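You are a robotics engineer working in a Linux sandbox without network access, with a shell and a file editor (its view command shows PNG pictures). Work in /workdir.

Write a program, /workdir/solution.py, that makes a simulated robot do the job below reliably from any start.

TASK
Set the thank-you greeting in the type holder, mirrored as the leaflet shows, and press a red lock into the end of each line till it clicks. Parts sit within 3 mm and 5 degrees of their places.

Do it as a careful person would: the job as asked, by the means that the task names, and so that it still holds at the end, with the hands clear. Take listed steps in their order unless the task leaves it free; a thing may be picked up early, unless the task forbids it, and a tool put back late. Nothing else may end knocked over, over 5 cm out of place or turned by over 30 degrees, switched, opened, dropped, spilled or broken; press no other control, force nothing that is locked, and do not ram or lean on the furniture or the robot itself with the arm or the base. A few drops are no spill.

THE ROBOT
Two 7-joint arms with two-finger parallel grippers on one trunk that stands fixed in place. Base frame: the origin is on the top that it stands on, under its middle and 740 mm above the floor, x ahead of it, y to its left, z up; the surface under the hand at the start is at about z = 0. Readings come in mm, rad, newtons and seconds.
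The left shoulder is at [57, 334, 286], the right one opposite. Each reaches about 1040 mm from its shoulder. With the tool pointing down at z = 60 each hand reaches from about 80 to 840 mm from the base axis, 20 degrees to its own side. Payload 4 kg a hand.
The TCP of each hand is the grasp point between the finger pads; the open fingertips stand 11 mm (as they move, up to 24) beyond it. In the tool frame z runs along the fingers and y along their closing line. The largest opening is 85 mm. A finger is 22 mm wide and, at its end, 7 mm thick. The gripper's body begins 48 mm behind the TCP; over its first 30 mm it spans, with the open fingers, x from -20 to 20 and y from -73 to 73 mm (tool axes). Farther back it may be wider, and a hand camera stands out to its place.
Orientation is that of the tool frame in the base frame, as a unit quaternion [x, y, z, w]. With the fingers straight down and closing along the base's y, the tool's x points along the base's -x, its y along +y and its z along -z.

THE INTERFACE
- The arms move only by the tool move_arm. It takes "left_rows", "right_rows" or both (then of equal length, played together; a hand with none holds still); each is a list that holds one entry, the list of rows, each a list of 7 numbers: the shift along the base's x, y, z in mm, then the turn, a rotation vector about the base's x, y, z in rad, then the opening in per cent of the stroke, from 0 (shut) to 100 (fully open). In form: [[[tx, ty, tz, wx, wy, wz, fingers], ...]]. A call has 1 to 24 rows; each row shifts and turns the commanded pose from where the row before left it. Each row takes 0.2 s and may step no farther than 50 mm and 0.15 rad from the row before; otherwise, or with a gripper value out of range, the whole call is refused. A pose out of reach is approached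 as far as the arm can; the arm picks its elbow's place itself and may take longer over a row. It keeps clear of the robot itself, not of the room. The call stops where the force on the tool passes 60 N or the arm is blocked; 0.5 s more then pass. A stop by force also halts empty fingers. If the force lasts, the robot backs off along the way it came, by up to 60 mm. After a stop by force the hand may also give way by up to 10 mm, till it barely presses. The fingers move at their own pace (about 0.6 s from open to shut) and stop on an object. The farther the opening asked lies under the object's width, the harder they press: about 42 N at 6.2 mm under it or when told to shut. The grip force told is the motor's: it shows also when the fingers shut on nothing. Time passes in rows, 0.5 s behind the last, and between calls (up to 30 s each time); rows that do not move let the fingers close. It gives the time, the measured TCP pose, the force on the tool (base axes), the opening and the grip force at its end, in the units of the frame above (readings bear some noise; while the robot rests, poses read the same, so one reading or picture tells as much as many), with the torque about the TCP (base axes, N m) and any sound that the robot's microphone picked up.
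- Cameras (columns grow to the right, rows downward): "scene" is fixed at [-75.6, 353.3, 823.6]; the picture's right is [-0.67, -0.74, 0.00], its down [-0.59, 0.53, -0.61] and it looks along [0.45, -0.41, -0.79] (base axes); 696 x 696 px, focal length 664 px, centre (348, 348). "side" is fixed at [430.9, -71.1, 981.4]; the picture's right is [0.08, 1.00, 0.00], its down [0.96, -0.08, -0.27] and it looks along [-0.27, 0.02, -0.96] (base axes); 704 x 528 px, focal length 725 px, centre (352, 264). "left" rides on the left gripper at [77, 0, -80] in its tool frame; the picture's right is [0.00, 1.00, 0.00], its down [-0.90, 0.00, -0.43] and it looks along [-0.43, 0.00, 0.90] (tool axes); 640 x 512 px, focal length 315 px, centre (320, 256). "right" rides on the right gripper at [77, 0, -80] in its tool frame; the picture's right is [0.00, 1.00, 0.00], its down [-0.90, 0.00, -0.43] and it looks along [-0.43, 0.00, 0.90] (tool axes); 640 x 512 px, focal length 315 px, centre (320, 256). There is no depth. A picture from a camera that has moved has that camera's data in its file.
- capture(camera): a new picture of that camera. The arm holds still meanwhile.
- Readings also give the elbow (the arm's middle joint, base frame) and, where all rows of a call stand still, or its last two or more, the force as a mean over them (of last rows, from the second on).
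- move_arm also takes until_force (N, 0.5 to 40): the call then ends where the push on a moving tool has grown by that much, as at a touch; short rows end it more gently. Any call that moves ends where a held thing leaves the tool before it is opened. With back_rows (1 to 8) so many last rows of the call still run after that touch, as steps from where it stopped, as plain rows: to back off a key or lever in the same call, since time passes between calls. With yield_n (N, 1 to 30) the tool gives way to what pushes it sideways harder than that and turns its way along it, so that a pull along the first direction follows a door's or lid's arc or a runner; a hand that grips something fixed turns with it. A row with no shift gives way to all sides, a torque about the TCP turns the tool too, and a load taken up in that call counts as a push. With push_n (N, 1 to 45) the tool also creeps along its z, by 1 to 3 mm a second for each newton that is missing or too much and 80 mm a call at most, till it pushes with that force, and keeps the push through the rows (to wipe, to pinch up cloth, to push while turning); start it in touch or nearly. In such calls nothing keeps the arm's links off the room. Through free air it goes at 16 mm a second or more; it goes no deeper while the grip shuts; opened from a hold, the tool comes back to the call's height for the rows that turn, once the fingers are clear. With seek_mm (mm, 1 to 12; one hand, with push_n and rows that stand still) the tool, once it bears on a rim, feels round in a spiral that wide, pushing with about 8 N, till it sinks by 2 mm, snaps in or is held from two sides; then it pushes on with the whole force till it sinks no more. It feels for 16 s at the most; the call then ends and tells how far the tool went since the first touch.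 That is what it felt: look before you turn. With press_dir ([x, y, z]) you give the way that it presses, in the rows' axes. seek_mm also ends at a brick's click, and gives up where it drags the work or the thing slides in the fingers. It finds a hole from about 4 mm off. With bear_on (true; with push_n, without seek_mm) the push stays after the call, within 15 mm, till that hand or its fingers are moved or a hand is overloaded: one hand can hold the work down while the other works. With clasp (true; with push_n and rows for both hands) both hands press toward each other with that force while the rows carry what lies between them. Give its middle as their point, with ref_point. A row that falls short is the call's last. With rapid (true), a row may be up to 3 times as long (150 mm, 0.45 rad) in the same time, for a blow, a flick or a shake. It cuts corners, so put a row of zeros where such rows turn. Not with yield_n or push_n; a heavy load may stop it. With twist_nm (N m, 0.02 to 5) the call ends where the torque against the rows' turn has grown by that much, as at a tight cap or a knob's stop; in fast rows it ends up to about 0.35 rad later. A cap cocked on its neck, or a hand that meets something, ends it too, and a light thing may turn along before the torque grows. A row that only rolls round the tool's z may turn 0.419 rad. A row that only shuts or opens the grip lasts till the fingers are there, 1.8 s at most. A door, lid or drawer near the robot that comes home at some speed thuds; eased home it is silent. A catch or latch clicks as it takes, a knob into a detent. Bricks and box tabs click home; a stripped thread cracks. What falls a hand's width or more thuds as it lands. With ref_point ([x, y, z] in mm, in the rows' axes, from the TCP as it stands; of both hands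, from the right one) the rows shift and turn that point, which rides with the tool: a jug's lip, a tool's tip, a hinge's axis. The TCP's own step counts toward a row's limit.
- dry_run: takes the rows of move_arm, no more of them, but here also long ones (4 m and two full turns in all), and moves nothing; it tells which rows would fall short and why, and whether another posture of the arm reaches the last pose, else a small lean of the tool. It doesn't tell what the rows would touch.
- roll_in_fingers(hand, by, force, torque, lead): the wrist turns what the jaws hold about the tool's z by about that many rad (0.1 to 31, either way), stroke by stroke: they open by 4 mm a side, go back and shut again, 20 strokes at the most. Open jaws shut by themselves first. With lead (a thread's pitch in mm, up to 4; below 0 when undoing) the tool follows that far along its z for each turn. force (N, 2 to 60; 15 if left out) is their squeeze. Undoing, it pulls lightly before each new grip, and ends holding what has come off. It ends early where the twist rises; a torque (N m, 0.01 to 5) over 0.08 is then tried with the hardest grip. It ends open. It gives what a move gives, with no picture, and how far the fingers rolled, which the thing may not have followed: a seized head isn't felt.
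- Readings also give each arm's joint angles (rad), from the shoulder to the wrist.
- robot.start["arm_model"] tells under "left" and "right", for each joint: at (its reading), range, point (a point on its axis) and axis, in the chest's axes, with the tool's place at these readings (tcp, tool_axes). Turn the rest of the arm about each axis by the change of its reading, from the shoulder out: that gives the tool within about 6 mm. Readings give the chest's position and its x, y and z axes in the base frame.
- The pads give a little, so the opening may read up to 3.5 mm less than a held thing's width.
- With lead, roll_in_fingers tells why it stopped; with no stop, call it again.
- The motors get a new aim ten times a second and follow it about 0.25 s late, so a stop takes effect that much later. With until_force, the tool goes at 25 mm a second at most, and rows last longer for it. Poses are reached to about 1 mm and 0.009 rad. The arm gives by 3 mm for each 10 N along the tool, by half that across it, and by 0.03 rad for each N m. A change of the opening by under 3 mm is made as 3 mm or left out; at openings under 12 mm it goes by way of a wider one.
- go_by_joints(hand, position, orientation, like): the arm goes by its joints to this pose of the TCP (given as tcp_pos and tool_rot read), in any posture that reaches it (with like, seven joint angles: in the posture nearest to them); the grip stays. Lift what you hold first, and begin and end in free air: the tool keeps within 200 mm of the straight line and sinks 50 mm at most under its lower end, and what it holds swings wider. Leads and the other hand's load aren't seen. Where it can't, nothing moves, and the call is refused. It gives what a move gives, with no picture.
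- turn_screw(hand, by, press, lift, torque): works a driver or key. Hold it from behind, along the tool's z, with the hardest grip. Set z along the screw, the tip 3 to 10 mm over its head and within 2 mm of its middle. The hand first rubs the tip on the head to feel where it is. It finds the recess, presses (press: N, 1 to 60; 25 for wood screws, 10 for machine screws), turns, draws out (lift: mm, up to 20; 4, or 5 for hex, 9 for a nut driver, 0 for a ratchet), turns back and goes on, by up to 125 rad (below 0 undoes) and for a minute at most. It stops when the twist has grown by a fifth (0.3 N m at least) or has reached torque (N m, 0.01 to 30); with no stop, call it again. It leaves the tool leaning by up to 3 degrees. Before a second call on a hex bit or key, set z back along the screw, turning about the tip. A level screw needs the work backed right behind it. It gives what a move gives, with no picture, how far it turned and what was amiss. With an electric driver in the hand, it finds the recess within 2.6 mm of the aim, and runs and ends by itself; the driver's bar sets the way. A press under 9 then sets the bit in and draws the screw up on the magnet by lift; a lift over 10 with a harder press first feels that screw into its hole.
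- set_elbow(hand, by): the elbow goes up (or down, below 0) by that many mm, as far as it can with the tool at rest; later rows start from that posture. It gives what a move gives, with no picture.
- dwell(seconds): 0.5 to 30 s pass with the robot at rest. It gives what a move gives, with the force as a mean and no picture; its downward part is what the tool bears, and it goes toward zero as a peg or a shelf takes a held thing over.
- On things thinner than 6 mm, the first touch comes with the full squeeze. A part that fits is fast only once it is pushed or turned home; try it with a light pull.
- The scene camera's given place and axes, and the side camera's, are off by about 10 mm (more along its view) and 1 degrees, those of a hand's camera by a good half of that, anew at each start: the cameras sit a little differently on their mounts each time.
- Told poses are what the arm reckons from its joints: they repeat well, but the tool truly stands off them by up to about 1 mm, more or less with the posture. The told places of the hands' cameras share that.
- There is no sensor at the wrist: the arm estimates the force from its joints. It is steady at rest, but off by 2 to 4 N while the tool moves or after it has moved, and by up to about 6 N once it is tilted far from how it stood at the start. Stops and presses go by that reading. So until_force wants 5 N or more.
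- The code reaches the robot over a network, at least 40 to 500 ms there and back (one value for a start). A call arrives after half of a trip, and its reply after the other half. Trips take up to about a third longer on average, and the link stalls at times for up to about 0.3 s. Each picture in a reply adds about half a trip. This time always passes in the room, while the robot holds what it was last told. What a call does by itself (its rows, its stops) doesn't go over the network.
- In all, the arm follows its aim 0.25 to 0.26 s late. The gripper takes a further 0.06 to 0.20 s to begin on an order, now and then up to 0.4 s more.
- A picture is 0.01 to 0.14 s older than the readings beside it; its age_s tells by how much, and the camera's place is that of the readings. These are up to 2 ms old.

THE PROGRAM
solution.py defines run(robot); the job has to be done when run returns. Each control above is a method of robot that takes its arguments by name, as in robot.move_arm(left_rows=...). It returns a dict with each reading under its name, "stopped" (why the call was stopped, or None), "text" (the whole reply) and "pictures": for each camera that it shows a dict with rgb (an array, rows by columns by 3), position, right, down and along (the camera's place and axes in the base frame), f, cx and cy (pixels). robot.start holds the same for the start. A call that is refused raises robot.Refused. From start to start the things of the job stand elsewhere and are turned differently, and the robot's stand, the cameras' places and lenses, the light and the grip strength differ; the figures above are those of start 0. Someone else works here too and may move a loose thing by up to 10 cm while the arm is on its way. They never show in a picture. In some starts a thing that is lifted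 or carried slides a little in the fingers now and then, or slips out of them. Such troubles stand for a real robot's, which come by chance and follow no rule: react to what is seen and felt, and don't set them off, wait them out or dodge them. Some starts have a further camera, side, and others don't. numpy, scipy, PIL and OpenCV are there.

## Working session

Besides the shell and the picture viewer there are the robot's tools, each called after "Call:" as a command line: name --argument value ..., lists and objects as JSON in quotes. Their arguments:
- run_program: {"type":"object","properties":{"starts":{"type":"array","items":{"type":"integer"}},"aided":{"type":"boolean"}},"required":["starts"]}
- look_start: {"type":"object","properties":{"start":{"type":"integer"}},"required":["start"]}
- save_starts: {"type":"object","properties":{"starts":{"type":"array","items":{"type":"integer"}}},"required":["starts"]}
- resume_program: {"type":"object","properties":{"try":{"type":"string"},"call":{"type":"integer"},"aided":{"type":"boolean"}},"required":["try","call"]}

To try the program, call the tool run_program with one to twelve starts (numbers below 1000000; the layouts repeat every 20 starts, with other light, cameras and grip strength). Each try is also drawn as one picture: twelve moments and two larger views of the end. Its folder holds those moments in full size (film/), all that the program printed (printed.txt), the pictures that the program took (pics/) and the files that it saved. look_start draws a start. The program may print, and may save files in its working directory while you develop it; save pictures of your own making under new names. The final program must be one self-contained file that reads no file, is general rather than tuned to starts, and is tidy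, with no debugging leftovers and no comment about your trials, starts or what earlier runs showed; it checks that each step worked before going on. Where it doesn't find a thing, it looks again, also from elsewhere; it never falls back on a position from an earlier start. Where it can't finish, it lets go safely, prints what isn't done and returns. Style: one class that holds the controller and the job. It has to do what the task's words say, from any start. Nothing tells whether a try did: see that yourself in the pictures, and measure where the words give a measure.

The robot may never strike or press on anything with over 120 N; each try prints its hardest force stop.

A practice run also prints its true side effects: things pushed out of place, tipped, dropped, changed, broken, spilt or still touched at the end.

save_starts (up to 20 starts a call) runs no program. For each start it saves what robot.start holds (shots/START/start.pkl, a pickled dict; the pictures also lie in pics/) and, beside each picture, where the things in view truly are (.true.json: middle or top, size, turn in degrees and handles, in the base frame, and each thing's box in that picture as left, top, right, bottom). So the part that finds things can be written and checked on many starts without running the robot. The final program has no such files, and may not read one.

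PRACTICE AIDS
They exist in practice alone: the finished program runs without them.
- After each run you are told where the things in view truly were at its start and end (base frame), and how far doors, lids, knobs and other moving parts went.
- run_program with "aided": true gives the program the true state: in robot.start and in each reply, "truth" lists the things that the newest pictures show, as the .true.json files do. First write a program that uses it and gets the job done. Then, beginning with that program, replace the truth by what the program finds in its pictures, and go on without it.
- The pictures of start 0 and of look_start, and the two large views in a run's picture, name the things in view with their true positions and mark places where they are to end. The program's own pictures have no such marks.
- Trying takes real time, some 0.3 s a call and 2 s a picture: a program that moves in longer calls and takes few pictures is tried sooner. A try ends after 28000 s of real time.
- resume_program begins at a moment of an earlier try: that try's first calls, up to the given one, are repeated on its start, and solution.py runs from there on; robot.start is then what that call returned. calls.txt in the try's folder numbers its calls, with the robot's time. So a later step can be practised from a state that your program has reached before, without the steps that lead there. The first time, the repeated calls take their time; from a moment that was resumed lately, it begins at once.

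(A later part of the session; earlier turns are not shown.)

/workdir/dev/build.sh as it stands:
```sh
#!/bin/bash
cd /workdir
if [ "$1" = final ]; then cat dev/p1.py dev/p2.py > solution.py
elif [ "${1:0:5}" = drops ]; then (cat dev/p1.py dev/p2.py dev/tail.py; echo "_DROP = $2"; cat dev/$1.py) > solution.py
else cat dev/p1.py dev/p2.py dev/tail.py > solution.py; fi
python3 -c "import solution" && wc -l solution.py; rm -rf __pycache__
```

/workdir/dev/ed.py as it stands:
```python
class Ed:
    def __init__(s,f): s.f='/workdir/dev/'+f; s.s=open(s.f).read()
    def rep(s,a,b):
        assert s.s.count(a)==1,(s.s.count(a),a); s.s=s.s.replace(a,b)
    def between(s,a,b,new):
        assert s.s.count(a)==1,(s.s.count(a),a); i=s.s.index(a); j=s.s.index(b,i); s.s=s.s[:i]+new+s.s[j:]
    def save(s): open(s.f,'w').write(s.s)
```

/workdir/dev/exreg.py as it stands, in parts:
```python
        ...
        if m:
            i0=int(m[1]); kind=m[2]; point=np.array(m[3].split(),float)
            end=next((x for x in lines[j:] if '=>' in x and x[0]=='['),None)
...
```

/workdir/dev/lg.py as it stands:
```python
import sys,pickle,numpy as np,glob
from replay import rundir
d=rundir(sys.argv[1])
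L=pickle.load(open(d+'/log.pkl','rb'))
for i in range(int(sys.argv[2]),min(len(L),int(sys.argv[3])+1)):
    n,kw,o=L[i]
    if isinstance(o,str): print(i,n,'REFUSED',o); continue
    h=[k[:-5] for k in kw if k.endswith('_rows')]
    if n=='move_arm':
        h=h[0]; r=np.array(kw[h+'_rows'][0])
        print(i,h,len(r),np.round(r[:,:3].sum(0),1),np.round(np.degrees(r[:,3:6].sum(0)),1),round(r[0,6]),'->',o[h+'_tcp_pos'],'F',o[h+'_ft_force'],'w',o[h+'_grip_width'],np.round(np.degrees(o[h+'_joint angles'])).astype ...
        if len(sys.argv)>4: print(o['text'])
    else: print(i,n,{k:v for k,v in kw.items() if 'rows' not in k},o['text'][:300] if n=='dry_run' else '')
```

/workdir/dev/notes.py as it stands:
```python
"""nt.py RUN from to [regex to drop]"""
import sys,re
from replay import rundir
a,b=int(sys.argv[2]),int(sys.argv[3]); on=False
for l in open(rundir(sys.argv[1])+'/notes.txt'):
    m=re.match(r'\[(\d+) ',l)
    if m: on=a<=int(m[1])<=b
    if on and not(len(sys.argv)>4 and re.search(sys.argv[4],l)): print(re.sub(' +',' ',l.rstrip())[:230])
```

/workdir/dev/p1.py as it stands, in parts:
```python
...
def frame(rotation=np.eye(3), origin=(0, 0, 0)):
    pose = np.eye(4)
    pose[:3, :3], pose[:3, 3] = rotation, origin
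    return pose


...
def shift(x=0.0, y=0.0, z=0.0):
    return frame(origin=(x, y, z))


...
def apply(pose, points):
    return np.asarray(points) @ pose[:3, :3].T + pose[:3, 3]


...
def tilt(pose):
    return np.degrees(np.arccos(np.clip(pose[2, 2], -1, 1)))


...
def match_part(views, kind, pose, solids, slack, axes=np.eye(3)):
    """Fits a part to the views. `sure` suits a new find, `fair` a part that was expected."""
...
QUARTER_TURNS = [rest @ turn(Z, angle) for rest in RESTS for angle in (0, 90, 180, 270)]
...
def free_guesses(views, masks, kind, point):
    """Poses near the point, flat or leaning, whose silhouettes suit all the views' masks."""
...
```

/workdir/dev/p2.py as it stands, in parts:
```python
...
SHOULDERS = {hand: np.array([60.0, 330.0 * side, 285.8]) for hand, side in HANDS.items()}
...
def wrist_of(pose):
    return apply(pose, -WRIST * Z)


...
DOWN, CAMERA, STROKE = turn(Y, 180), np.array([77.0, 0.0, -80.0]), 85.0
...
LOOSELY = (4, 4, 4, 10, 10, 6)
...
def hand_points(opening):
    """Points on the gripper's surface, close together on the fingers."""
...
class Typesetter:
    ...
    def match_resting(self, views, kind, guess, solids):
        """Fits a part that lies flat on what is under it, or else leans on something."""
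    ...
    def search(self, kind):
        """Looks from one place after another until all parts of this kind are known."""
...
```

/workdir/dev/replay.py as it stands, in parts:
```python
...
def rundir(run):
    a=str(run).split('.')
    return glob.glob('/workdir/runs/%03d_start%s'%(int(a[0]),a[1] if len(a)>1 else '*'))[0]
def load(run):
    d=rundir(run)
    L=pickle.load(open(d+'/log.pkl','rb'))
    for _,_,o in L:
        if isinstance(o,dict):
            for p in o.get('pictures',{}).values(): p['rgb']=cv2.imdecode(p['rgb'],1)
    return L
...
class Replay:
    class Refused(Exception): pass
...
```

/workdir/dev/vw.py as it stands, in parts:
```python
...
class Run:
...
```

View /workdir/pics/x.png

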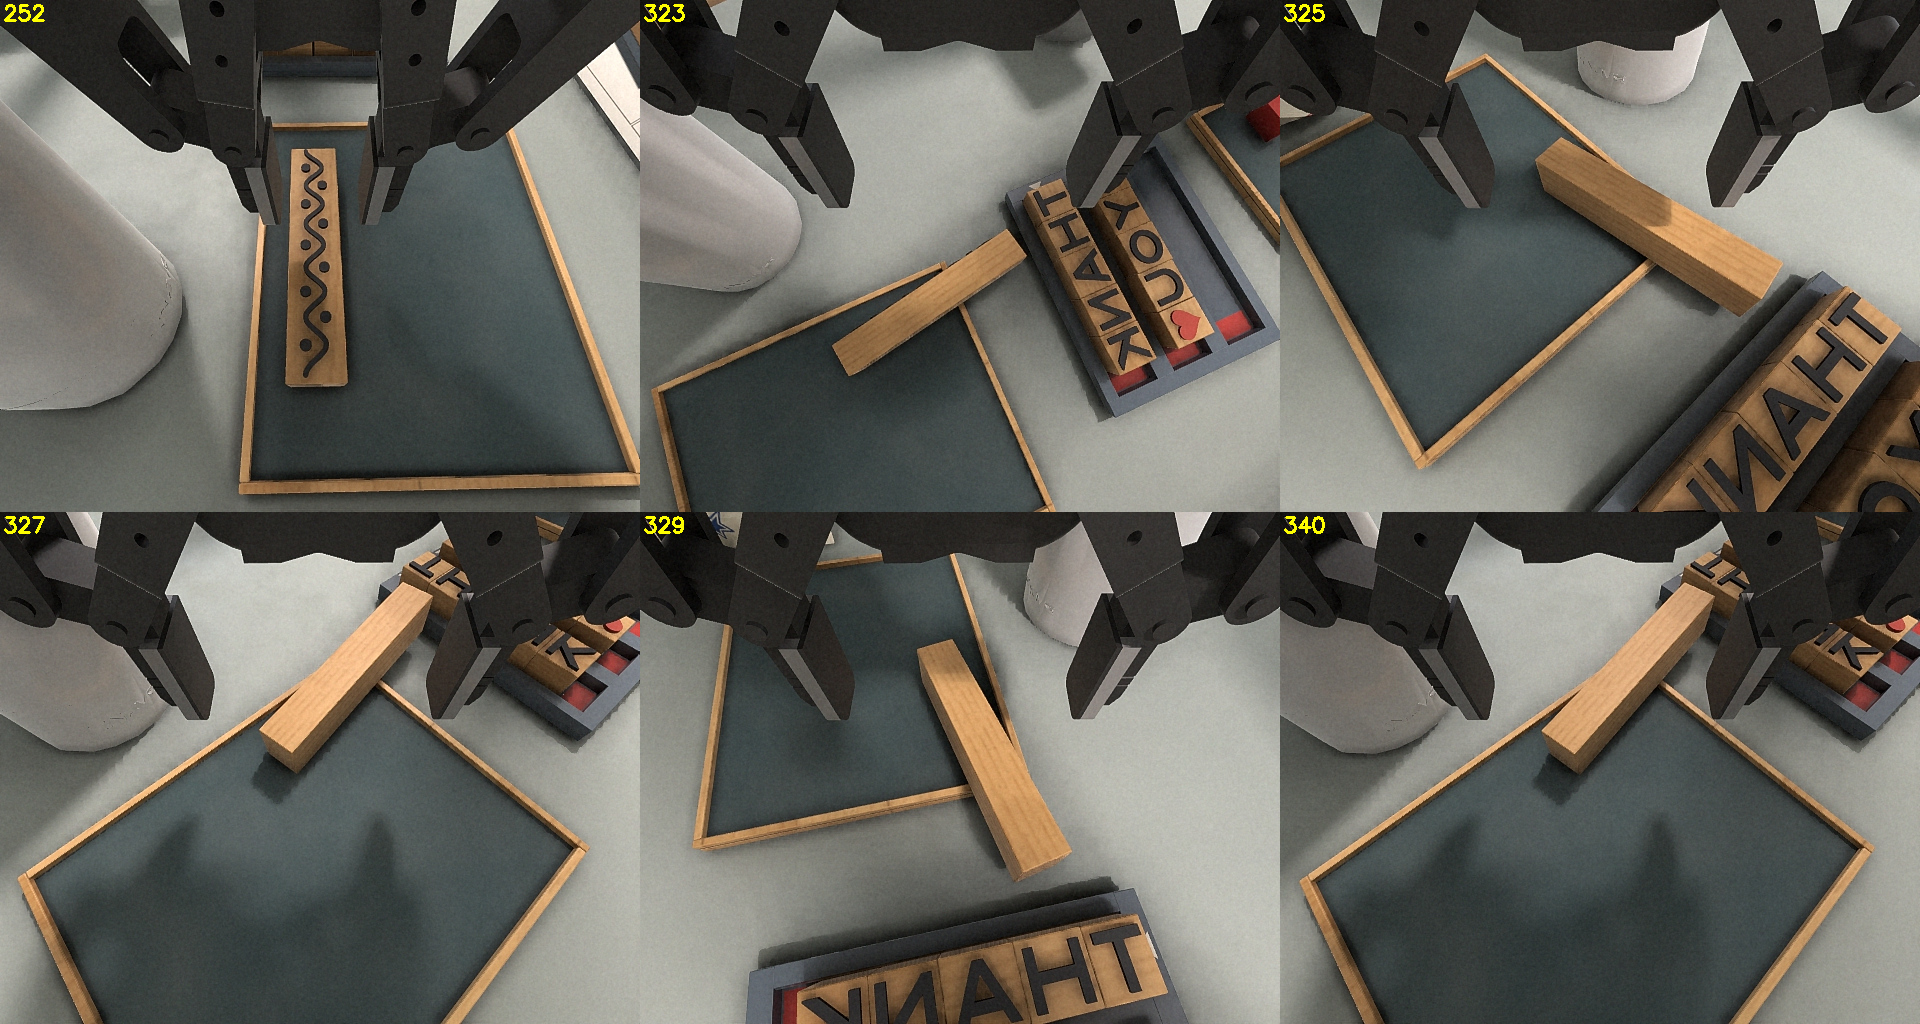

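```bash
cd /workdir; cat dev/replay.py | head -40; grep -l "robot's body" runs/*/notes.txt | head -30; cat > /tmp/b.py <<'EOF'
import sys,glob,pickle,re; sys.path.insert(0,'/workdir/dev')
from vw import *
rows=[]
for d in sorted(glob.glob('/workdir/runs/0[12]*_start*')):
    try: L=pickle.load(open(d+'/log.pkl','rb'))
    except Exception as e: continue
    for i,(n,k,o) in enumerate(L):
        if n not in('move_arm','go_by_joints') or not isinstance(o,dict): continue
        h=k.get('hand') or ('left' if 'left_rows' in k else 'right')
        T=frame(Rotation.from_quat(o[h+'_tool_rot']).as_matrix(),o[h+'_tcp_pos'])
        oth='right' if h=='left' else 'left'
        ax=apply(T,[(0,0,-z) for z in np.linspace(150,309.5,9)])
        dist=np.linalg.norm(ax[:,:2]-SHOULDERS[oth][:2],axis=1)
        own=np.linalg.norm(ax[:,:2]-SHOULDERS[h][:2],axis=1)
        m=re.search(r"row \d+: ([^;]*);",o['text'])
        rows.append((d[14:],i,h,T[:3,3].round(),dist.min().round(),dist[-1].round(),own.min().round(),round(tilt(T)),m and m[1]))
pickle.dump(rows,open('/tmp/rows.pkl','wb'))
import collections
print(collections.Counter(r[-1] for r in rows))
for r in rows:
    if r[-1] and 'body' in r[-1]: print(r)
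print()
for r in sorted([r for r in rows if not r[-1]],key=lambda r:r[4])[:25]: print(r)
EOF
python3 /tmp/b.py
```

```text
"""python3 dev/replay.py RUN : runs the present code on the recorded replies until it deviates"""
import sys,pickle,glob,os,cv2,numpy as np
def rundir(run):
    a=str(run).split('.')
    return glob.glob('/workdir/runs/%03d_start%s'%(int(a[0]),a[1] if len(a)>1 else '*'))[0]
def load(run):
    d=rundir(run)
    L=pickle.load(open(d+'/log.pkl','rb'))
    for _,_,o in L:
        if isinstance(o,dict):
            for p in o.get('pictures',{}).values(): p['rgb']=cv2.imdecode(p['rgb'],1)
    return L
class Deviates(BaseException): pass
class Replay:
    class Refused(Exception): pass
    def __init__(s,L,stop=None): s.L=L; s.i=0; s.start=L[0][2]; s.stop=stop
    def __getattr__(s,name):
        def call(**kw):
            s.i+=1
            if s.i>=len(s.L) or s.L[s.i][0]!=name or (s.stop and s.i>s.stop): raise Deviates(s.i,name)
            o=s.L[s.i][2]
            if isinstance(o,str): raise s.Refused(o)
            return o
        return call
def module():
    g={'__name__':'sol'}
    exec(compile(''.join(open('/workdir/dev/'+f).read() for f in('p1.py','p2.py','tail.py')),'/workdir/solution.py','exec'),g)
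    return g
if __name__=='__main__':
    L=load(sys.argv[1]); g=module(); os.chdir('/tmp')
    try: g['run'](Replay(L,int(sys.argv[2]) if len(sys.argv)>2 else None))
    except Deviates as e: print('deviates',e)
runs/009_start1/notes.txt
runs/009_start2/notes.txt
runs/009_start3/notes.txt
runs/009_start4/notes.txt
runs/020_start27/notes.txt
runs/020_start32/notes.txt
Counter({None: 7287, "the arm would meet the robot's body": 11})
('020_start27', 251, 'left', array([ 184., -313.,   79.]), np.float64(125.0), np.float64(125.0), np.float64(655.0), 180, "the arm would meet the robot's body")
('020_start27', 253, 'left', array([ 184., -313.,   80.]), np.float64(124.0), np.float64(124.0), np.float64(654.0), 180, "the arm would meet the robot's body")
('020_start27', 254, 'left', array([ 184., -313.,   75.]), np.float64(124.0), np.float64(124.0), np.float64(654.0), 180, "the arm would meet the robot's body")
('020_start27', 255, 'left', array([ 184., -313.,   75.]), np.float64(124.0), np.float64(124.0), np.float64(655.0), 180, "the arm would meet the robot's body")
('020_start27', 293, 'left', array([ 183., -315.,   78.]), np.float64(124.0), np.float64(124.0), np.float64(655.0), 180, "the arm would meet the robot's body")
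('020_start27', 297, 'left', array([ 182., -312.,   82.]), np.float64(124.0), np.float64(124.0), np.float64(655.0), 179, "the arm would meet the robot's body")
('020_start27', 299, 'left', array([ 182., -312.,   81.]), np.float64(124.0), np.float64(124.0), np.float64(655.0), 179, "the arm would meet the robot's body")
('020_start27', 300, 'left', array([ 182., -312.,   81.]), np.float64(124.0), np.float64(124.0), np.float64(655.0), 179, "the arm would meet the robot's body")
('020_start27', 301, 'left', array([ 182., -312.,   81.]), np.float64(124.0), np.float64(124.0), np.float64(655.0), 179, "the arm would meet the robot's body")
('020_start32', 325, 'right', array([167., 230.,  68.]), np.float64(147.0), np.float64(147.0), np.float64(568.0), 180, "the arm would meet the robot's body")
('020_start32', 326, 'right', array([167., 230.,  68.]), np.float64(147.0), np.float64(147.0), np.float64(568.0), 180, "the arm would meet the robot's body")

('020_start26', 394, 'right', array([206., 173.,  88.]), np.float64(105.0), np.float64(105.0), np.float64(545.0), 159, None)
('012_start4', 381, 'right', array([253., 216.,  80.]), np.float64(117.0), np.float64(117.0), np.float64(631.0), 150, None)
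('012_start4', 383, 'right', array([255., 215.,  60.]), np.float64(117.0), np.float64(117.0), np.float64(629.0), 150, None)
('012_start4', 384, 'right', array([253., 215.,  33.]), np.float64(117.0), np.float64(117.0), np.float64(630.0), 150, None)
('012_start4', 385, 'right', array([252., 216.,  34.]), np.float64(117.0), np.float64(117.0), np.float64(630.0), 150, None)
('020_start26', 393, 'right', array([205., 175.,  88.]), np.float64(117.0), np.float64(117.0), np.float64(577.0), 156, None)
('015_start9', 117, 'right', array([254.,  95.,  87.]), np.float64(118.0), np.float64(118.0), np.float64(499.0), 140, None)
('012_start4', 386, 'right', array([254., 215.,  81.]), np.float64(119.0), np.float64(119.0), np.float64(630.0), 150, None)
('020_start26', 183, 'left', array([ 214., -317.,  124.]), np.float64(121.0), np.float64(121.0), np.float64(607.0), 167, None)
('020_start26', 185, 'left', array([ 214., -317.,  124.]), np.float64(121.0), np.float64(121.0), np.float64(606.0), 167, None)
('020_start27', 295, 'left', array([ 182., -311.,   83.]), np.float64(123.0), np.float64(123.0), np.float64(654.0), 179, None)
('020_start27', 257, 'left', array([ 184., -313.,   85.]), np.float64(124.0), np.float64(124.0), np.float64(654.0), 180, None)
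('020_start27', 296, 'left', array([ 183., -312.,   81.]), np.float64(124.0), np.float64(124.0), np.float64(655.0), 179, None)
('020_start27', 303, 'left', array([ 182., -311.,   85.]), np.float64(124.0), np.float64(124.0), np.float64(655.0), 179, None)
('020_start32', 290, 'left', array([ 174., -278.,   70.]), np.float64(124.0), np.float64(124.0), np.float64(620.0), 180, None)
('020_start30', 447, 'right', array([250., 198.,  86.]), np.float64(125.0), np.float64(125.0), np.float64(563.0), 158, None)
('020_start27', 258, 'left', array([ 186., -313.,   84.]), np.float64(126.0), np.float64(126.0), np.float64(655.0), 180, None)
('020_start27', 304, 'left', array([ 185., -310.,   84.]), np.float64(126.0), np.float64(126.0), np.float64(654.0), 179, None)
('020_start32', 288, 'left', array([ 175., -278.,   79.]), np.float64(126.0), np.float64(126.0), np.float64(618.0), 180, None)
('015_start9', 417, 'left', array([ 160., -206.,  124.]), np.float64(127.0), np.float64(127.0), np.float64(537.0), 167, None)
('020_start32', 291, 'left', array([ 176., -278.,   42.]), np.float64(127.0), np.float64(128.0), np.float64(620.0), 180, None)
('020_start32', 293, 'left', array([ 175., -278.,   79.]), np.float64(127.0), np.float64(127.0), np.float64(617.0), 180, None)
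('020_start32', 292, 'left', array([ 176., -278.,   42.]), np.float64(128.0), np.float64(128.0), np.float64(620.0), 180, None)
('020_start29', 17, 'left', array([122., -95.,  85.]), np.float64(130.0), np.float64(130.0), np.float64(481.0), 158, None)
('020_start29', 251, 'left', array([ 180., -280.,   69.]), np.float64(130.0), np.float64(130.0), np.float64(622.0), 180, None)
```

```bash
cd /workdir; python3 dev/notes.py 20.32 282 335 "last" | cut -c1-250; python3 dev/lg.py 20.32 318 329 | cut -c1-250; cat > /tmp/b.py <<'EOF'
import sys,glob,pickle,re; sys.path.insert(0,'/workdir/dev')
from vw import *
for nm,idx in (('20.27',(251,254,300,313)),('20.32',(290,291,325,326)),('20.26',(183,393,394)),('12.4',(381,384)),('15.9',(117,))):
    L=pickle.load(open(rundir(nm)+'/log.pkl','rb'))
    for i in idx:
        n,k,o=L[i]
        h=k.get('hand') or ('left' if 'left_rows' in k else 'right'); oth='right' if h=='left' else 'left'
        T=frame(Rotation.from_quat(o[h+'_tool_rot']).as_matrix(),o[h+'_tcp_pos'])
        w=wrist_of(T); P_=apply(T,hand_points(32))
        print(nm,i,h,'wrist-shoulder',(w-SHOULDERS[oth]).round(),'3d',np.linalg.norm(w-SHOULDERS[oth]).round(),'cam',(apply(T,CAMERA)-SHOULDERS[oth]).round(),'gap',(np.linalg.norm(P_[:,:2]-SHOULDERS[oth][:2],axis=1).min()).round(),'other q',np.degrees(o[oth+'_joint angles']).round(),'body' in o['text'])
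EOF
python3 /tmp/b.py; grep -c REFUSED runs/0{15,16,17,18,19,20}_*/notes.txt | grep -v ":0"
```

```text
[284 470s] fingers 32.0 32.8 [-1.2, 1.6, -1.0]
[289 479s] confirm border (174.7 -278.2 16.4 y-83.2 t0.0)
[289 479s] -> border(175.0 -277.9 16.7 y-83.2 t0.2) s0.89 o0.91 l0.88 H
[291 481s] lower -1.1 xy [ 0.5 -0.2]
[292 482s] fingers 0 26.0 [-0.9, -0.5, -0.1]
[295 488s] held 1 border(222.9 -83.3 53.4 y1.0 t0.2) s0.87 o0.87 l0.69 change [0.17, 0.15, -0.32, 0.12, 0.24, -0.08]
[295 488s] holder True holder(216.7 -42.0 -0.1 y1.1 t0.0) s0.86 o0.86 l0.00
[297 490s] lower 0.1 xy [ 0.4 -0.5]
[301 494s] lower 0.8 xy [-0.1 -0.4] touch
[303 497s] fingers 30.0 30.0 [-1.0, 1.2, -0.1]
[305 498s] holder True holder(216.6 -42.1 0.1 y1.1 t0.0) s0.76 o0.81 l0.00
[305 498s] confirm border (225.4 -82.7 17.4 y1.1 t0.4)
[305 498s] -> border(224.9 -82.5 16.6 y1.1 t0.1) s0.91 o0.91 l0.81 border(228.8 -82.3 22.6 y0.9 t0.3) s0.26 o0.34 l0.57 H [7.55, -40.58, 16.53, -0.03, 0.15, -0.02]
[305 498s] examine lock [190. 181. 16.]
[311 507s] fingers 85.0 85.1 [0.2, -2.3, 1.3]
[316 516s] fingers 85.0 85.1 [0.4, -0.4, 0.2]
[318 523s] fingers 85.0 85.1 [1.3, 0.0, 1.0]
[320 530s] => lock(190.0 180.5 15.9 y85.2 t0.1) s0.82 o0.81 l1.00 | lock(190.1 180.4 15.8 y85.0 t1.1) s0.86 o0.84 l1.00 up[0, 0, 1] lean1 lock(190.2 180.2 16.0 y-95.4 t171.7) s0.44 o0.51 l0.98 up[0, 0, -1] lean8
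[320 530s] examine lock [182. 225. 13.]
[320 530s] fingers 85.0 85.1 [0.8, -0.5, 1.0]
[322 535s] fingers 85.0 85.1 [0.1, -1.4, -0.2]
[323 535s] REFUSED go_by_joints it found no way there; nothing moved
[325 539s] SHORT right hand out of reach, approached as far as the arm can: row 2 (row 2: the arm would meet the robot's body; short by 1.0 mm and 0.07 rad)
[326 539s] SHORT right hand out of reach, approached as far as the arm can: row 1 (row 1: the arm would meet the robot's body; short by 1.0 mm and 0.07 rad)
[328 544s] fingers 85.0 85.1 [0.8, 0.1, 1.2]
[330 551s] => lock(181.4 224.2 12.7 y-0.1 t90.1) s0.84 o0.80 l1.00 | lock(181.4 224.2 12.7 y-0.1 t90.7) s0.84 o0.80 l1.00 up[-1, 0, 0] lean1 lock(180.5 224.4 12.5 y-179.6 t100.5) s0.70 o0.63 l1.00 up[1, 0, 0] lean10
[330 551s] examine lock [185. 119. 16.]
[330 551s] fingers 85.0 85.1 [0.5, 0.9, -0.5]
[332 557s] fingers 85.0 85.1 [1.9, 1.6, 1.4]
[334 563s] fingers 85.0 85.1 [0.2, -1.1, 0.9]
318 capture {'camera': 'right'} 
319 go_by_joints {'hand': 'right', 'position': [162.5263530245813, 173.00213898574512, 71.01834684142699], 'orientation': [-0.1368047582505108, 0.9905980305451951, -2.0849379975381825e-16, -1.6220261974541924e-17], 'like': [1.3697218953500983, 0.7420
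320 capture {'camera': 'right'} 
321 go_by_joints {'hand': 'right', 'position': [154.4033845523994, 216.11622904529918, 67.97992411547665], 'orientation': [-0.153352135959955, 0.9881716057429091, -1.5343413003873702e-16, -4.0217958214063516e-18], 'like': [1.3996247404825488, 0.82045
322 capture {'camera': 'right'} 
323 go_by_joints REFUSED it found no way there; nothing moved
324 right 10 [11.8 13.2  0. ] [  0.3  -0.1 -39.8] 100 -> [166.7, 229.0, 68.5] F [0.7, 0.8, 0.1] w 85.1 [84, 48, 10, 78, -9, 54, 85] [96.0, -15.9, 564.0] 
325 right 11 [10.1 12.2 -0.7] [ -0.2   0.3 -40.1] 100 -> [167.1, 229.7, 68.2] F [-0.7, -0.7, 0.3] w 85.1 [85, 49, 10, 78, -9, 54, 83] [95.0, -16.1, 563.2] 
326 right 20 [20.5 22.9 -0.2] [ -0.    0.4 -77.3] 100 -> [167.2, 229.6, 68.3] F [-0.8, -0.7, 0.4] w 85.1 [85, 49, 10, 78, -9, 54, 83] [95.0, -16.1, 563.2] 
327 go_by_joints {'hand': 'right', 'position': [187.6313867782277, 252.5597559503016, 67.97992411547665], 'orientation': [0.7791056458918426, 0.6268926483373808, -5.910793387828243e-17, 1.8515110943258557e-17], 'like': [1.3551168467932926, 0.90468504
328 capture {'camera': 'right'} 
329 go_by_joints {'hand': 'right', 'position': [202.57840576854707, 205.56169845322734, 67.97992411547636], 'orientation': [0.9324577818517974, -0.3612789574055288, -5.996088496333752e-17, -6.111162401177183e-17], 'like': [1.3106089531040364, 0.82045
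20.27 251 left wrist-shoulder [124.  17. 103.] 3d 162.0 cam [ 114.  -60. -127.] gap 70.0 other q [-8. -8.  2. 88. -0. 65.  0.] True
20.27 254 left wrist-shoulder [123.  17.  99.] 3d 159.0 cam [ 114.  -60. -131.] gap 70.0 other q [-8. -8.  2. 88. -0. 65.  0.] True
20.27 300 left wrist-shoulder [123.  15. 105.] 3d 162.0 cam [ 134.   94. -124.] gap 68.0 other q [-8. -8.  2. 88. -0. 65.  0.] True
20.27 313 left wrist-shoulder [129.  83.  59.] 3d 164.0 cam [ 115.  -40. -149.] gap 69.0 other q [-8. -8.  2. 88. -0. 65.  0.] False
20.32 290 left wrist-shoulder [113.  50.  93.] 3d 155.0 cam [ 123.  -25. -137.] gap 70.0 other q [-7. -8.  3. 88.  0. 65. -0.] False
20.32 291 left wrist-shoulder [117.  50.  65.] 3d 143.0 cam [ 125.  -25. -165.] gap 71.0 other q [-7. -8.  3. 88.  0. 65. -0.] False
20.32 325 right wrist-shoulder [ 105. -102.   92.] 3d 173.0 cam [  37.  -68. -138.] gap 41.0 other q [-10.  -8.   0.  88.  -0.  65.   0.] True
20.32 326 right wrist-shoulder [ 106. -102.   92.] 3d 173.0 cam [  37.  -68. -138.] gap 41.0 other q [-10.  -8.   0.  88.  -0.  65.   0.] True
20.26 183 left wrist-shoulder [104.  62. 140.] 3d 185.0 cam [194. -28. -66.] gap 72.0 other q [-9. -8.  1. 88. -0. 65.  0.] False
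20.26 393 right wrist-shoulder [112. -36.  86.] 3d 145.0 cam [ 160.  -56. -151.] gap 61.0 other q [-10.  -8.   0.  88.  -0.  65.   1.] False
20.26 394 right wrist-shoulder [ 56. -89.  90.] 3d 139.0 cam [ 142.  -66. -135.] gap 27.0 other q [-10.  -8.   0.  88.  -0.  65.   1.] False
12.4 381 right wrist-shoulder [115.  21.  61.] 3d 132.0 cam [ 140.  -21. -176.] gap 64.0 other q [-10.  -8.  -0.  88.   0.  65.   0.] False
12.4 384 right wrist-shoulder [115.  20.  15.] 3d 118.0 cam [ 140.  -23. -222.] gap 64.0 other q [-10.  -8.  -0.  88.   0.  65.   0.] False
15.9 117 right wrist-shoulder [  39. -112.   39.] 3d 125.0 cam [ 198. -140. -142.] gap 36.0 other q [-11.  -8.  -1.  88.  -1.  65.   1.] False
runs/015_start8/notes.txt:1
runs/016_start14/notes.txt:1
runs/018_start17/notes.txt:1
runs/020_start27/notes.txt:3
runs/020_start32/notes.txt:1
```

```bash
cd /workdir/dev; cat > /tmp/e3.py <<'EOF'
import sys; sys.path.insert(0,'/workdir/dev')
from ed import Ed
e=Ed('p2.py')
e.between('''        best = max((match_part(views, kind, guess, solids, LOOSELY)''','''        part = self.match_resting(views, kind, best.pose, solids)''','''
        def best_of(guesses):
            return max((match_part(views, kind, guess, solids, LOOSELY) for guess in guesses),
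                       key=lambda part: part.score)

        best = best_of(free_guesses(views, masks, kind, point))
        if kind == "border":  # Its ends count for too little in a silhouette to place it lengthwise.
            best = best_of(best.pose @ shift(x) @ turned for x in range(-24, 25, 6)
                           for turned in QUARTER_TURNS if abs(turned[0, 0]) > 0.5)
''')
e.save()
EOF
python3 /tmp/e3.py; cd /workdir; grep -l "examine border" runs/*/notes.txt; cat > dev/exb.py <<'EOF'
import re
s=open('/workdir/dev/exreg.py').read().replace("            i0=int(m[1]);","            if m[2]!='border': continue\n            i0=int(m[1]);")
exec(s)
EOF
cd dev; timeout 570 python3 exb.py 20.27 2>&1 | cut -c1-220
```

```text
runs/014_start6/notes.txt
runs/015_start8/notes.txt
runs/016_start14/notes.txt
runs/017_start13/notes.txt
runs/017_start14/notes.txt
runs/017_start16/notes.txt
runs/017_start5/notes.txt
runs/017_start8/notes.txt
runs/017_start9/notes.txt
runs/018_start17/notes.txt
runs/020_start27/notes.txt
20.27 323 border [ 182. -258.   18.] NEW border(181.6 -229.4 22.6 y93.4 t90.5) s0.80 o0.87 l0.70 OLD None  17s
20.27 329 border [ 177. -185.   18.] NEW None OLD None  17s
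20.27 338 border [ 181. -258.   18.] NEW border(181.4 -229.3 22.1 y93.5 t90.6) s0.84 o0.87 l0.70 OLD None  16s
20.27 344 border [ 177. -184.   18.] NEW border(181.3 -229.3 21.8 y-86.6 t90.8) s0.85 o0.85 l0.70 OLD None  18s
20.27 377 border [287. 279.  18.] NEW None OLD None  17s
```

```bash
cd /workdir; dev/build.sh; sed -n 314,320p runs/020_start27/calls.txt | cut -c1-160; cd dev; (timeout 3000 python3 exb.py 14.6 15.8 16.14 17.13 17.14 17.16 17.5 17.8 17.9 18.17 > /tmp/exb.txt 2>&1 &)
```

```text
1870 solution.py
314 602.1 s move_arm
315 603.5 s move_arm
316 607.9 s go_by_joints
317 608.0 s capture
318 615.6 s go_by_joints
319 621.2 s go_by_joints
320 621.3 s capture
```

Call:
resume_program --try "020_start27" --call 314

```text
start 27: the program ran to its end; ended at 801 s after 69 calls; force stops 0; side effects: none; picture: runs/021_start27/film.png
truly, at the start (base frame, mm): type holder middle [228.0, -93.0, 7.0], turned 173.0 degrees; letter t block middle [254.0, 199.0, 18.0], turned -156.0 degrees; letter h block middle [234.0, -349.0, 18.0], turned 65.0 degrees; letter a block middle [278.0, -390.0, 18.0], turned -96.0 degrees; letter n block middle [243.0, 55.0, 18.0], turned -92.0 degrees; letter k block middle [300.0, 177.0, 18.0], turned -92.0 degrees; heart type block middle [303.0, 72.0, 18.0], turned 2.0 degrees; letter y block middle [301.0, -279.0, 18.0], turned -2.0 degrees; letter o block middle [297.0, 115.0, 18.0], turned -92.0 degrees; letter u block middle [245.0, 117.0, 18.0], turned -92.0 degrees; heart type block middle [284.0, -328.0, 18.0], turned -96.0 degrees; wavy border stamp middle [181.0, -317.0, 18.0], turned -96.0 degrees; line lock middle [194.0, 203.0, 13.0], turned -138.0 degrees; line lock middle [193.0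, 119.0, 16.0], turned -92.0 degrees; line lock middle [191.0, 57.0, 16.0], turned -92.0 degrees; type holder leaflet middle [499.0, -195.0, 133.0], turned -90.0 degrees
truly, at the end (base frame, mm): type holder middle [228.0, -93.0, 7.0], turned 173.0 degrees; letter t block middle [163.0, -127.0, 18.0], turned 173.0 degrees; letter h block middle [188.0, -130.0, 18.0], turned -7.0 degrees; letter a block middle [215.0, -133.0, 18.0], turned 173.0 degrees; letter n block middle [242.0, -137.0, 18.0], turned 173.0 degrees; letter k block middle [267.0, -140.0, 18.0], turned 173.0 degrees; heart type block middle [273.0, -99.0, 18.0], turned 172.0 degrees; letter y block middle [194.0, -89.0, 18.0], turned 173.0 degrees; letter o block middle [221.0, -92.0, 18.0], turned 173.0 degrees; letter u block middle [248.0, -96.0, 18.0], turned 173.0 degrees; heart type block middle [168.0, -86.0, 18.0], turned 173.0 degrees; wavy border stamp middle [194.0, -232.0, 21.0], turned -97.0 degrees; line lock middle [194.0, 203.0, 13.0], turned -139.0 degrees; line lock middle [193.0, 119.0, 16.0], turned -92.0 degrees; line lock middle [191.0, 57.0, 16.0], turned -92.0 degrees
[36] Trying again: too few views of the holder to calibrate the camera.
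[50] Trying again: too few views of the holder to calibrate the camera.
[64] Trying again: too few views of the holder to calibrate the camera.
[64] Giving up: calibrate failed 3 times.
[69] Not done: T, H, A, N, K, heart, Y, O, U, heart, border, lock, lock, lock.
cpu 11 s, sim 800 s, calls 70
```

```bash
cd /workdir; cut -c1-200 runs/021_start27/notes.txt | grep -v fingers | head -30; python3 - <<'EOF'
import sys; sys.path.insert(0,'/workdir/dev')
from vw import *
R=Run('21.27'); print(R.caps)
for i in R.caps:
    r=[l[2] for l in R.L[:i] if isinstance(l[2],dict) and 'left_tcp_pos' in l[2]][-1]; h=R.L[i][1]['camera']; print(i,h,r[h+'_tcp_pos'])
EOF
cat > dev/resume.py <<'EOF'

# ---- dev: rebuild the state from a recorded log, then go on live
_live_run = run
class _Hybrid:
    def __init__(s, robot, path, upto):
        s.robot, s.Refused, s.i, s.upto = robot, robot.Refused, 0, upto
        s.L = _pk.load(open(path, 'rb'))[:upto + 1]
        for _, _, o in s.L:
            if isinstance(o, dict):
                for p in o.get('pictures', {}).values(): p['rgb'] = cv2.imdecode(p['rgb'], 1)
        s.start = s.L[0][2]
    def __getattr__(s, name):
        def call(**kw):
            s.i += 1
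            if s.i > s.upto: return getattr(s.robot, name)(**kw)
            assert s.L[s.i][0] == name, (s.i, name, s.L[s.i][0])
            o = s.L[s.i][2]
            if isinstance(o, str): raise s.Refused(o)
            return o
        return call
def run(robot):
    _live_run(_Hybrid(robot, *_RESUME))
EOF
cat > dev/mkresume.sh <<'EOF'
#!/bin/bash
# mkresume.sh RUNDIR LOGINDEX
cd /workdir
(cat dev/p1.py dev/p2.py dev/tail.py; echo "_RESUME = ('/workdir/runs/$1/log.pkl', $2)"; cat dev/resume.py) > solution.py
python3 - <<PY
import pickle
L=pickle.load(open('/workdir/runs/$1/log.pkl','rb'))[1:$2+1]
print('resume at call',sum(isinstance(o,dict) for _,_,o in L), L[-1][0], L[-1][2].get('time_s'))
PY
EOF
chmod +x dev/mkresume.sh; dev/mkresume.sh 020_start27 317
```

```text
[15 640s] residual 2.2
[15 640s] calibrated left [-1.27, 4.88, -6.74, 0.51, 0.47, -0.2] (228.2 -92.8 0.0 y173.1 t0.0)
[18 646s] survey left 
      board(245.3 117.6 0.0 y88.1 t0.0) s0.66 o0.74 l0.00 
      lock(191.5 57.5 16.0 y88.5 t0.1) s0.86 o0.80 l1.00 
      lock(192.7 203.6 13.0 y42.3 t82.7) s0.84 o0.78 l1.00 
      lock(193.6 119.6 16.0 y88.6 t0.0) s0.80 o0.83 l1.00
[36 695s] PRINT Trying again: too few views of the holder to calibrate the camera.
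[50 740s] PRINT Trying again: too few views of the holder to calibrate the camera.
[64 786s] PRINT Trying again: too few views of the holder to calibrate the camera.
[64 786s] PRINT Giving up: calibrate failed 3 times.
[69 800s] PRINT Not done: T, H, A, N, K, heart, Y, O, U, heart, border, lock, lock, lock.
[4, 7, 11, 13, 15, 18, 24, 27, 32, 34, 36, 38, 41, 46, 48, 50, 52, 55, 60, 62, 64]
4 left [302.7, 49.2, 244.2]
7 left [251.0, -44.1, 129.8]
11 left [305.4, -53.8, 84.8]
13 left [204.5, -144.0, 129.6]
15 left [218.0, -125.8, 85.1]
18 left [302.6, 219.6, 194.0]
24 right [281.1, -112.1, 123.7]
27 right [227.8, -38.5, 129.9]
32 right [233.8, -140.8, 85.4]
34 right [241.8, -147.8, 129.6]
36 right [279.1, -19.1, 85.5]
38 right [286.8, -112.3, 124.2]
41 right [227.7, -38.3, 129.6]
46 right [234.4, -141.3, 85.7]
48 right [241.5, -147.5, 129.3]
50 right [278.7, -19.1, 85.1]
52 right [288.0, -112.3, 124.3]
55 right [228.1, -38.9, 129.6]
60 right [235.2, -140.8, 85.0]
62 right [241.4, -147.6, 129.7]
64 right [278.6, -18.8, 85.4]
resume at call 314 move_arm 602.1
```

Call:
resume_program --try "020_start27" --call 314

```text
start 27: the program ran to its end; ended at 978 s after 193 calls; force stops 0; side effects: none; picture: runs/022_start27/film.png
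truly, at the start (base frame, mm): type holder middle [228.0, -93.0, 7.0], turned 173.0 degrees; letter t block middle [254.0, 199.0, 18.0], turned -156.0 degrees; letter h block middle [234.0, -349.0, 18.0], turned 65.0 degrees; letter a block middle [278.0, -390.0, 18.0], turned -96.0 degrees; letter n block middle [243.0, 55.0, 18.0], turned -92.0 degrees; letter k block middle [300.0, 177.0, 18.0], turned -92.0 degrees; heart type block middle [303.0, 72.0, 18.0], turned 2.0 degrees; letter y block middle [301.0, -279.0, 18.0], turned -2.0 degrees; letter o block middle [297.0, 115.0, 18.0], turned -92.0 degrees; letter u block middle [245.0, 117.0, 18.0], turned -92.0 degrees; heart type block middle [284.0, -328.0, 18.0], turned -96.0 degrees; wavy border stamp middle [181.0, -317.0, 18.0], turned -96.0 degrees; line lock middle [194.0, 203.0, 13.0], turned -138.0 degrees; line lock middle [193.0, 119.0, 16.0], turned -92.0 degrees; line lock middle [191.0, 57.0, 16.0], turned -92.0 degrees; type holder leaflet middle [499.0, -195.0, 133.0], turned -90.0 degrees
truly, at the end (base frame, mm): type holder middle [228.0, -93.0, 7.0], turned 173.0 degrees; letter t block middle [163.0, -127.0, 18.0], turned 173.0 degrees; letter h block middle [188.0, -130.0, 18.0], turned -7.0 degrees; letter a block middle [215.0, -133.0, 18.0], turned 173.0 degrees; letter n block middle [242.0, -137.0, 18.0], turned 173.0 degrees; letter k block middle [267.0, -140.0, 18.0], turned 173.0 degrees; heart type block middle [273.0, -99.0, 18.0], turned 172.0 degrees; letter y block middle [194.0, -89.0, 18.0], turned 173.0 degrees; letter o block middle [221.0, -93.0, 18.0], turned 173.0 degrees; letter u block middle [248.0, -96.0, 18.0], turned 173.0 degrees; heart type block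 middle [169.0, -85.0, 18.0], turned 173.0 degrees; wavy border stamp middle [226.0, -51.0, 18.0], turned 173.0 degrees; line lock middle [298.0, -61.0, 16.0], turned -7.0 degrees; line lock middle [293.0, -101.0, 16.0], turned 173.0 degrees; line lock middle [288.0, -142.0, 16.0], turned 173.0 degrees
[256] Trying again: the fingers missed the border.
[302] Trying again: the fingers missed the border.
[316] Trying again: the border slipped out of the fingers.
[323] Trying again: the border is not where it was.
[330] Trying again: the border is not where it was.
[510] The greeting is set and locked.
cpu 61 s, sim 978 s, calls 511
```

```bash
cd /workdir; python3 dev/vw.py 21.27 3 4 7 11 13 15 24; cat /tmp/exb.txt | cut -c1-250
```

```text
Traceback (most recent call last):
  File "/workdir/dev/exb.py", line 3, in <module>
    exec(s)
    ~~~~^^^
  File "<string>", line 4, in <module>
  File "/workdir/dev/vw.py", line 12, in __init__
    s.L=load(n); s.dir=rundir(n); s.notes=open(s.dir+'/notes.txt').read()
        ~~~~^^^
  File "/workdir/dev/replay.py", line 8, in load
    L=pickle.load(open(d+'/log.pkl','rb'))
                  ~~~~^^^^^^^^^^^^^^^^^^^
FileNotFoundError: [Errno 2] No such file or directory: '/workdir/runs/014_start6/log.pkl'
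```

View /workdir/pics/x.png

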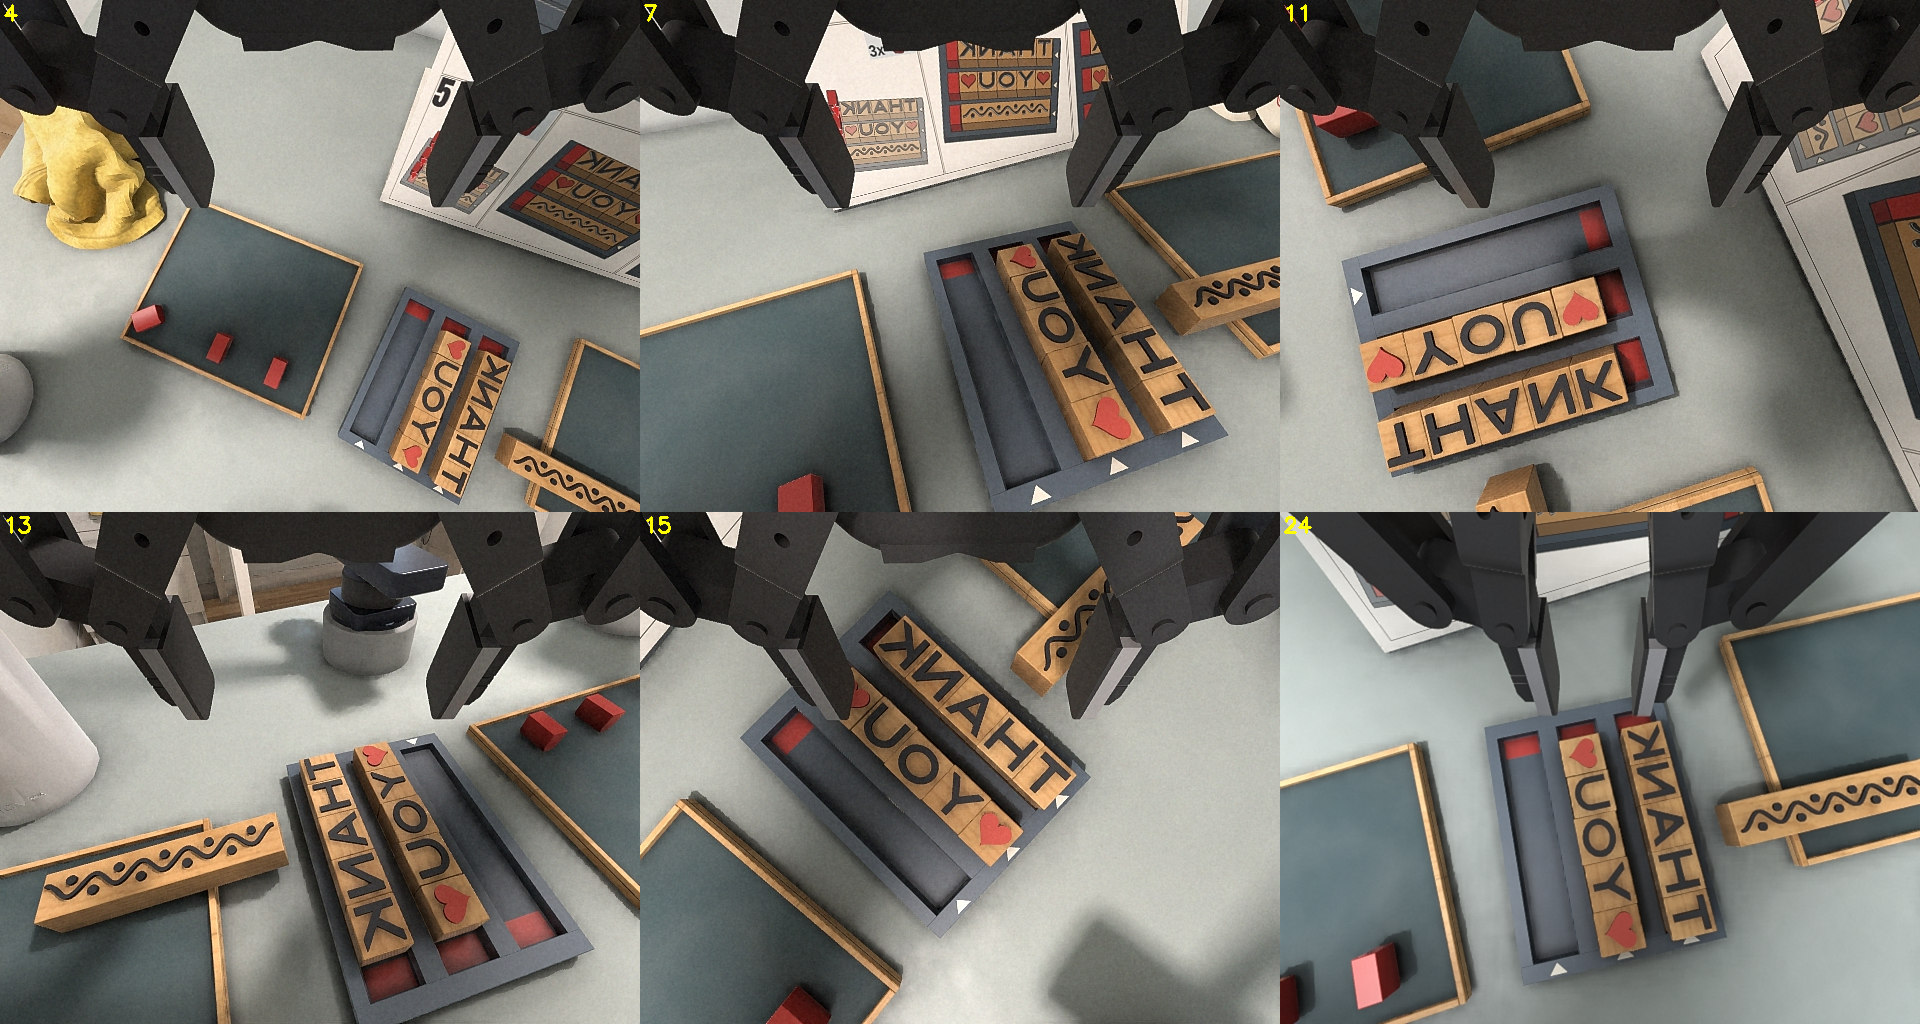

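```bash
cd /workdir; python3 dev/notes.py 22.27 316 360 "fingers" | cut -c1-260; ls -la runs/*/log.pkl | awk '{print $5/1e6, $9}' | tr '\n' ';' | sed 's/runs\///g; s/\/log.pkl//g'
```

```text
[316 601s] STOP stopped (left hand): the held thing left the tool; the commanded pose is now the measured one
[320 638s] holder True holder(228.4 -93.1 -0.1 y172.7 t0.1) s0.80 o0.83 l0.00
[320 638s] last A(215.0 -133.4 16.2 y172.8 t0.0) s0.89 o0.87 l0.97 K(267.2 -139.9 16.2 y172.4 t0.0) s0.89 o0.86 l0.98
[320 638s] survey left
 border(193.0 -236.0 16.4 y-96.4 t0.2) s0.75 o0.75 l0.92
 lock(190.9 57.9 15.9 y87.3 t0.0) s0.77 o0.81 l1.00
[320 638s] inspect ['T', 'H', 'A', 'N', 'K', 'heart', 'Y', 'O', 'U', 'heart'] min 9
[320 638s] PLAN border left border (193.0 -236.0 16.4 y-96.4 t0.2) -> slot gripcost 0 cost 19 [0, 53, 20] [0, 31, 121]
[323 649s] confirm border (193.0 -236.0 16.4 y-96.4 t0.2)
[323 649s] last border(193.4 -235.3 16.5 y-96.9 t0.0) s0.24 o0.34 l0.22
[323 649s] survey left
 border(193.8 -232.1 19.4 y-97.0 t3.3) s0.93 o0.92 l0.81
[323 649s] PRINT Trying again: the border is not where it was.
[327 660s] holder True holder(228.5 -93.2 -0.1 y172.7 t0.1) s0.81 o0.83 l0.00
[327 660s] last A(215.1 -133.5 16.1 y172.9 t0.0) s0.90 o0.88 l0.97 heart(273.3 -99.0 16.1 y172.5 t0.0) s0.85 o0.85 l0.98
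[327 660s] survey left
 border(193.1 -236.1 16.3 y-96.4 t0.2) s0.74 o0.74 l0.92
 lock(191.0 57.7 15.9 y87.5 t0.0) s0.76 o0.80 l1.00
[327 660s] inspect ['T', 'H', 'A', 'N', 'K', 'heart', 'Y', 'O', 'U', 'heart'] min 9
[327 660s] PLAN border left border (193.1 -236.1 16.3 y-96.4 t0.2) -> slot gripcost 0 cost 19 [0, 53, 19] [0, 31, 121]
[330 670s] confirm border (193.1 -236.1 16.3 y-96.4 t0.2)
[330 670s] last border(193.1 -235.9 16.3 y-96.4 t0.0) s0.11 o0.11 l0.00
[330 670s] survey left
 border(207.3 -322.5 16.5 y-101.3 t0.1) s0.94 o0.93 l0.81
[330 670s] PRINT Trying again: the border is not where it was.
[334 681s] holder True holder(228.3 -93.2 -0.1 y172.7 t0.1) s0.79 o0.81 l0.00
[334 681s] last A(214.9 -133.5 16.1 y172.9 t0.0) s0.89 o0.87 l0.97 heart(273.1 -99.0 16.2 y172.5 t0.0) s0.85 o0.85 l0.98
[334 681s] survey left
 lock(188.9 62.1 13.7 y92.9 t79.0) s0.67 o0.76 l1.00
[334 681s] inspect ['T', 'H', 'A', 'N', 'K', 'heart', 'Y', 'O', 'U', 'heart'] min 9
[334 681s] PLAN border left border (207.3 -322.5 16.5 y-101.3 t0.1) -> slot gripcost 0 cost 23 [0, 68, 24] [0, 31, 121]
[338 691s] confirm border (207.3 -322.5 16.5 y-101.3 t0.1)
[338 691s] -> border(207.3 -322.2 16.5 y-101.3 t0.1) s0.93 o0.92 l0.80 H
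[340 694s] lower -1.3 xy [-0.1 0.5]
[344 702s] held 1 border(228.3 -52.1 53.1 y172.4 t0.2) s0.92 o0.91 l0.67 change [-0.04, -0.12, -0.01, -0.02, -0.23, 0.34]
[344 702s] holder True holder(228.4 -93.4 -0.0 y172.6 t0.1) s0.70 o0.75 l0.00
[346 704s] lower -0.0 xy [ 0.3 -0.9]
[350 708s] lower 0.3 xy [-0.3 0. ] touch
[354 711s] holder True holder(228.3 -93.4 -0.3 y172.7 t0.1) s0.86 o0.85 l0.00
[354 711s] confirm border (226.3 -51.6 16.4 y172.4 t0.2)
[354 711s] -> border(226.0 -51.7 16.2 y172.6 t0.2) s0.94 o0.92 l0.82 border(222.9 -51.2 22.3 y172.7 t0.3) s0.30 o0.39 l0.62 H [7.59, -41.0, 16.5, 0.0, 0.08, -0.15]
[354 711s] examine lock [193. 203. 13.]
19.09 007_start0;33.3964 009_start1;21.5373 009_start2;39.5916 009_start3;31.3838 012_start2;37.691 012_start3;29.2608 012_start4;40.8347 014_start7;39.0984 015_start9;20.9412 016_start13;33.5657 019_start20;36.6651 019_start21;41.6016 019_start22;36.9329 019_start23;33.0916 019_start24;36.759 019_start25;29.0676 020_start26;53.7731 020_start27;28.6113 020_start28;31.2269 020_start29;34.8992 020_start30;34.0632 020_start31;36.6895 020_start32;10.122 021_start27;43.7303 022_start27;
```

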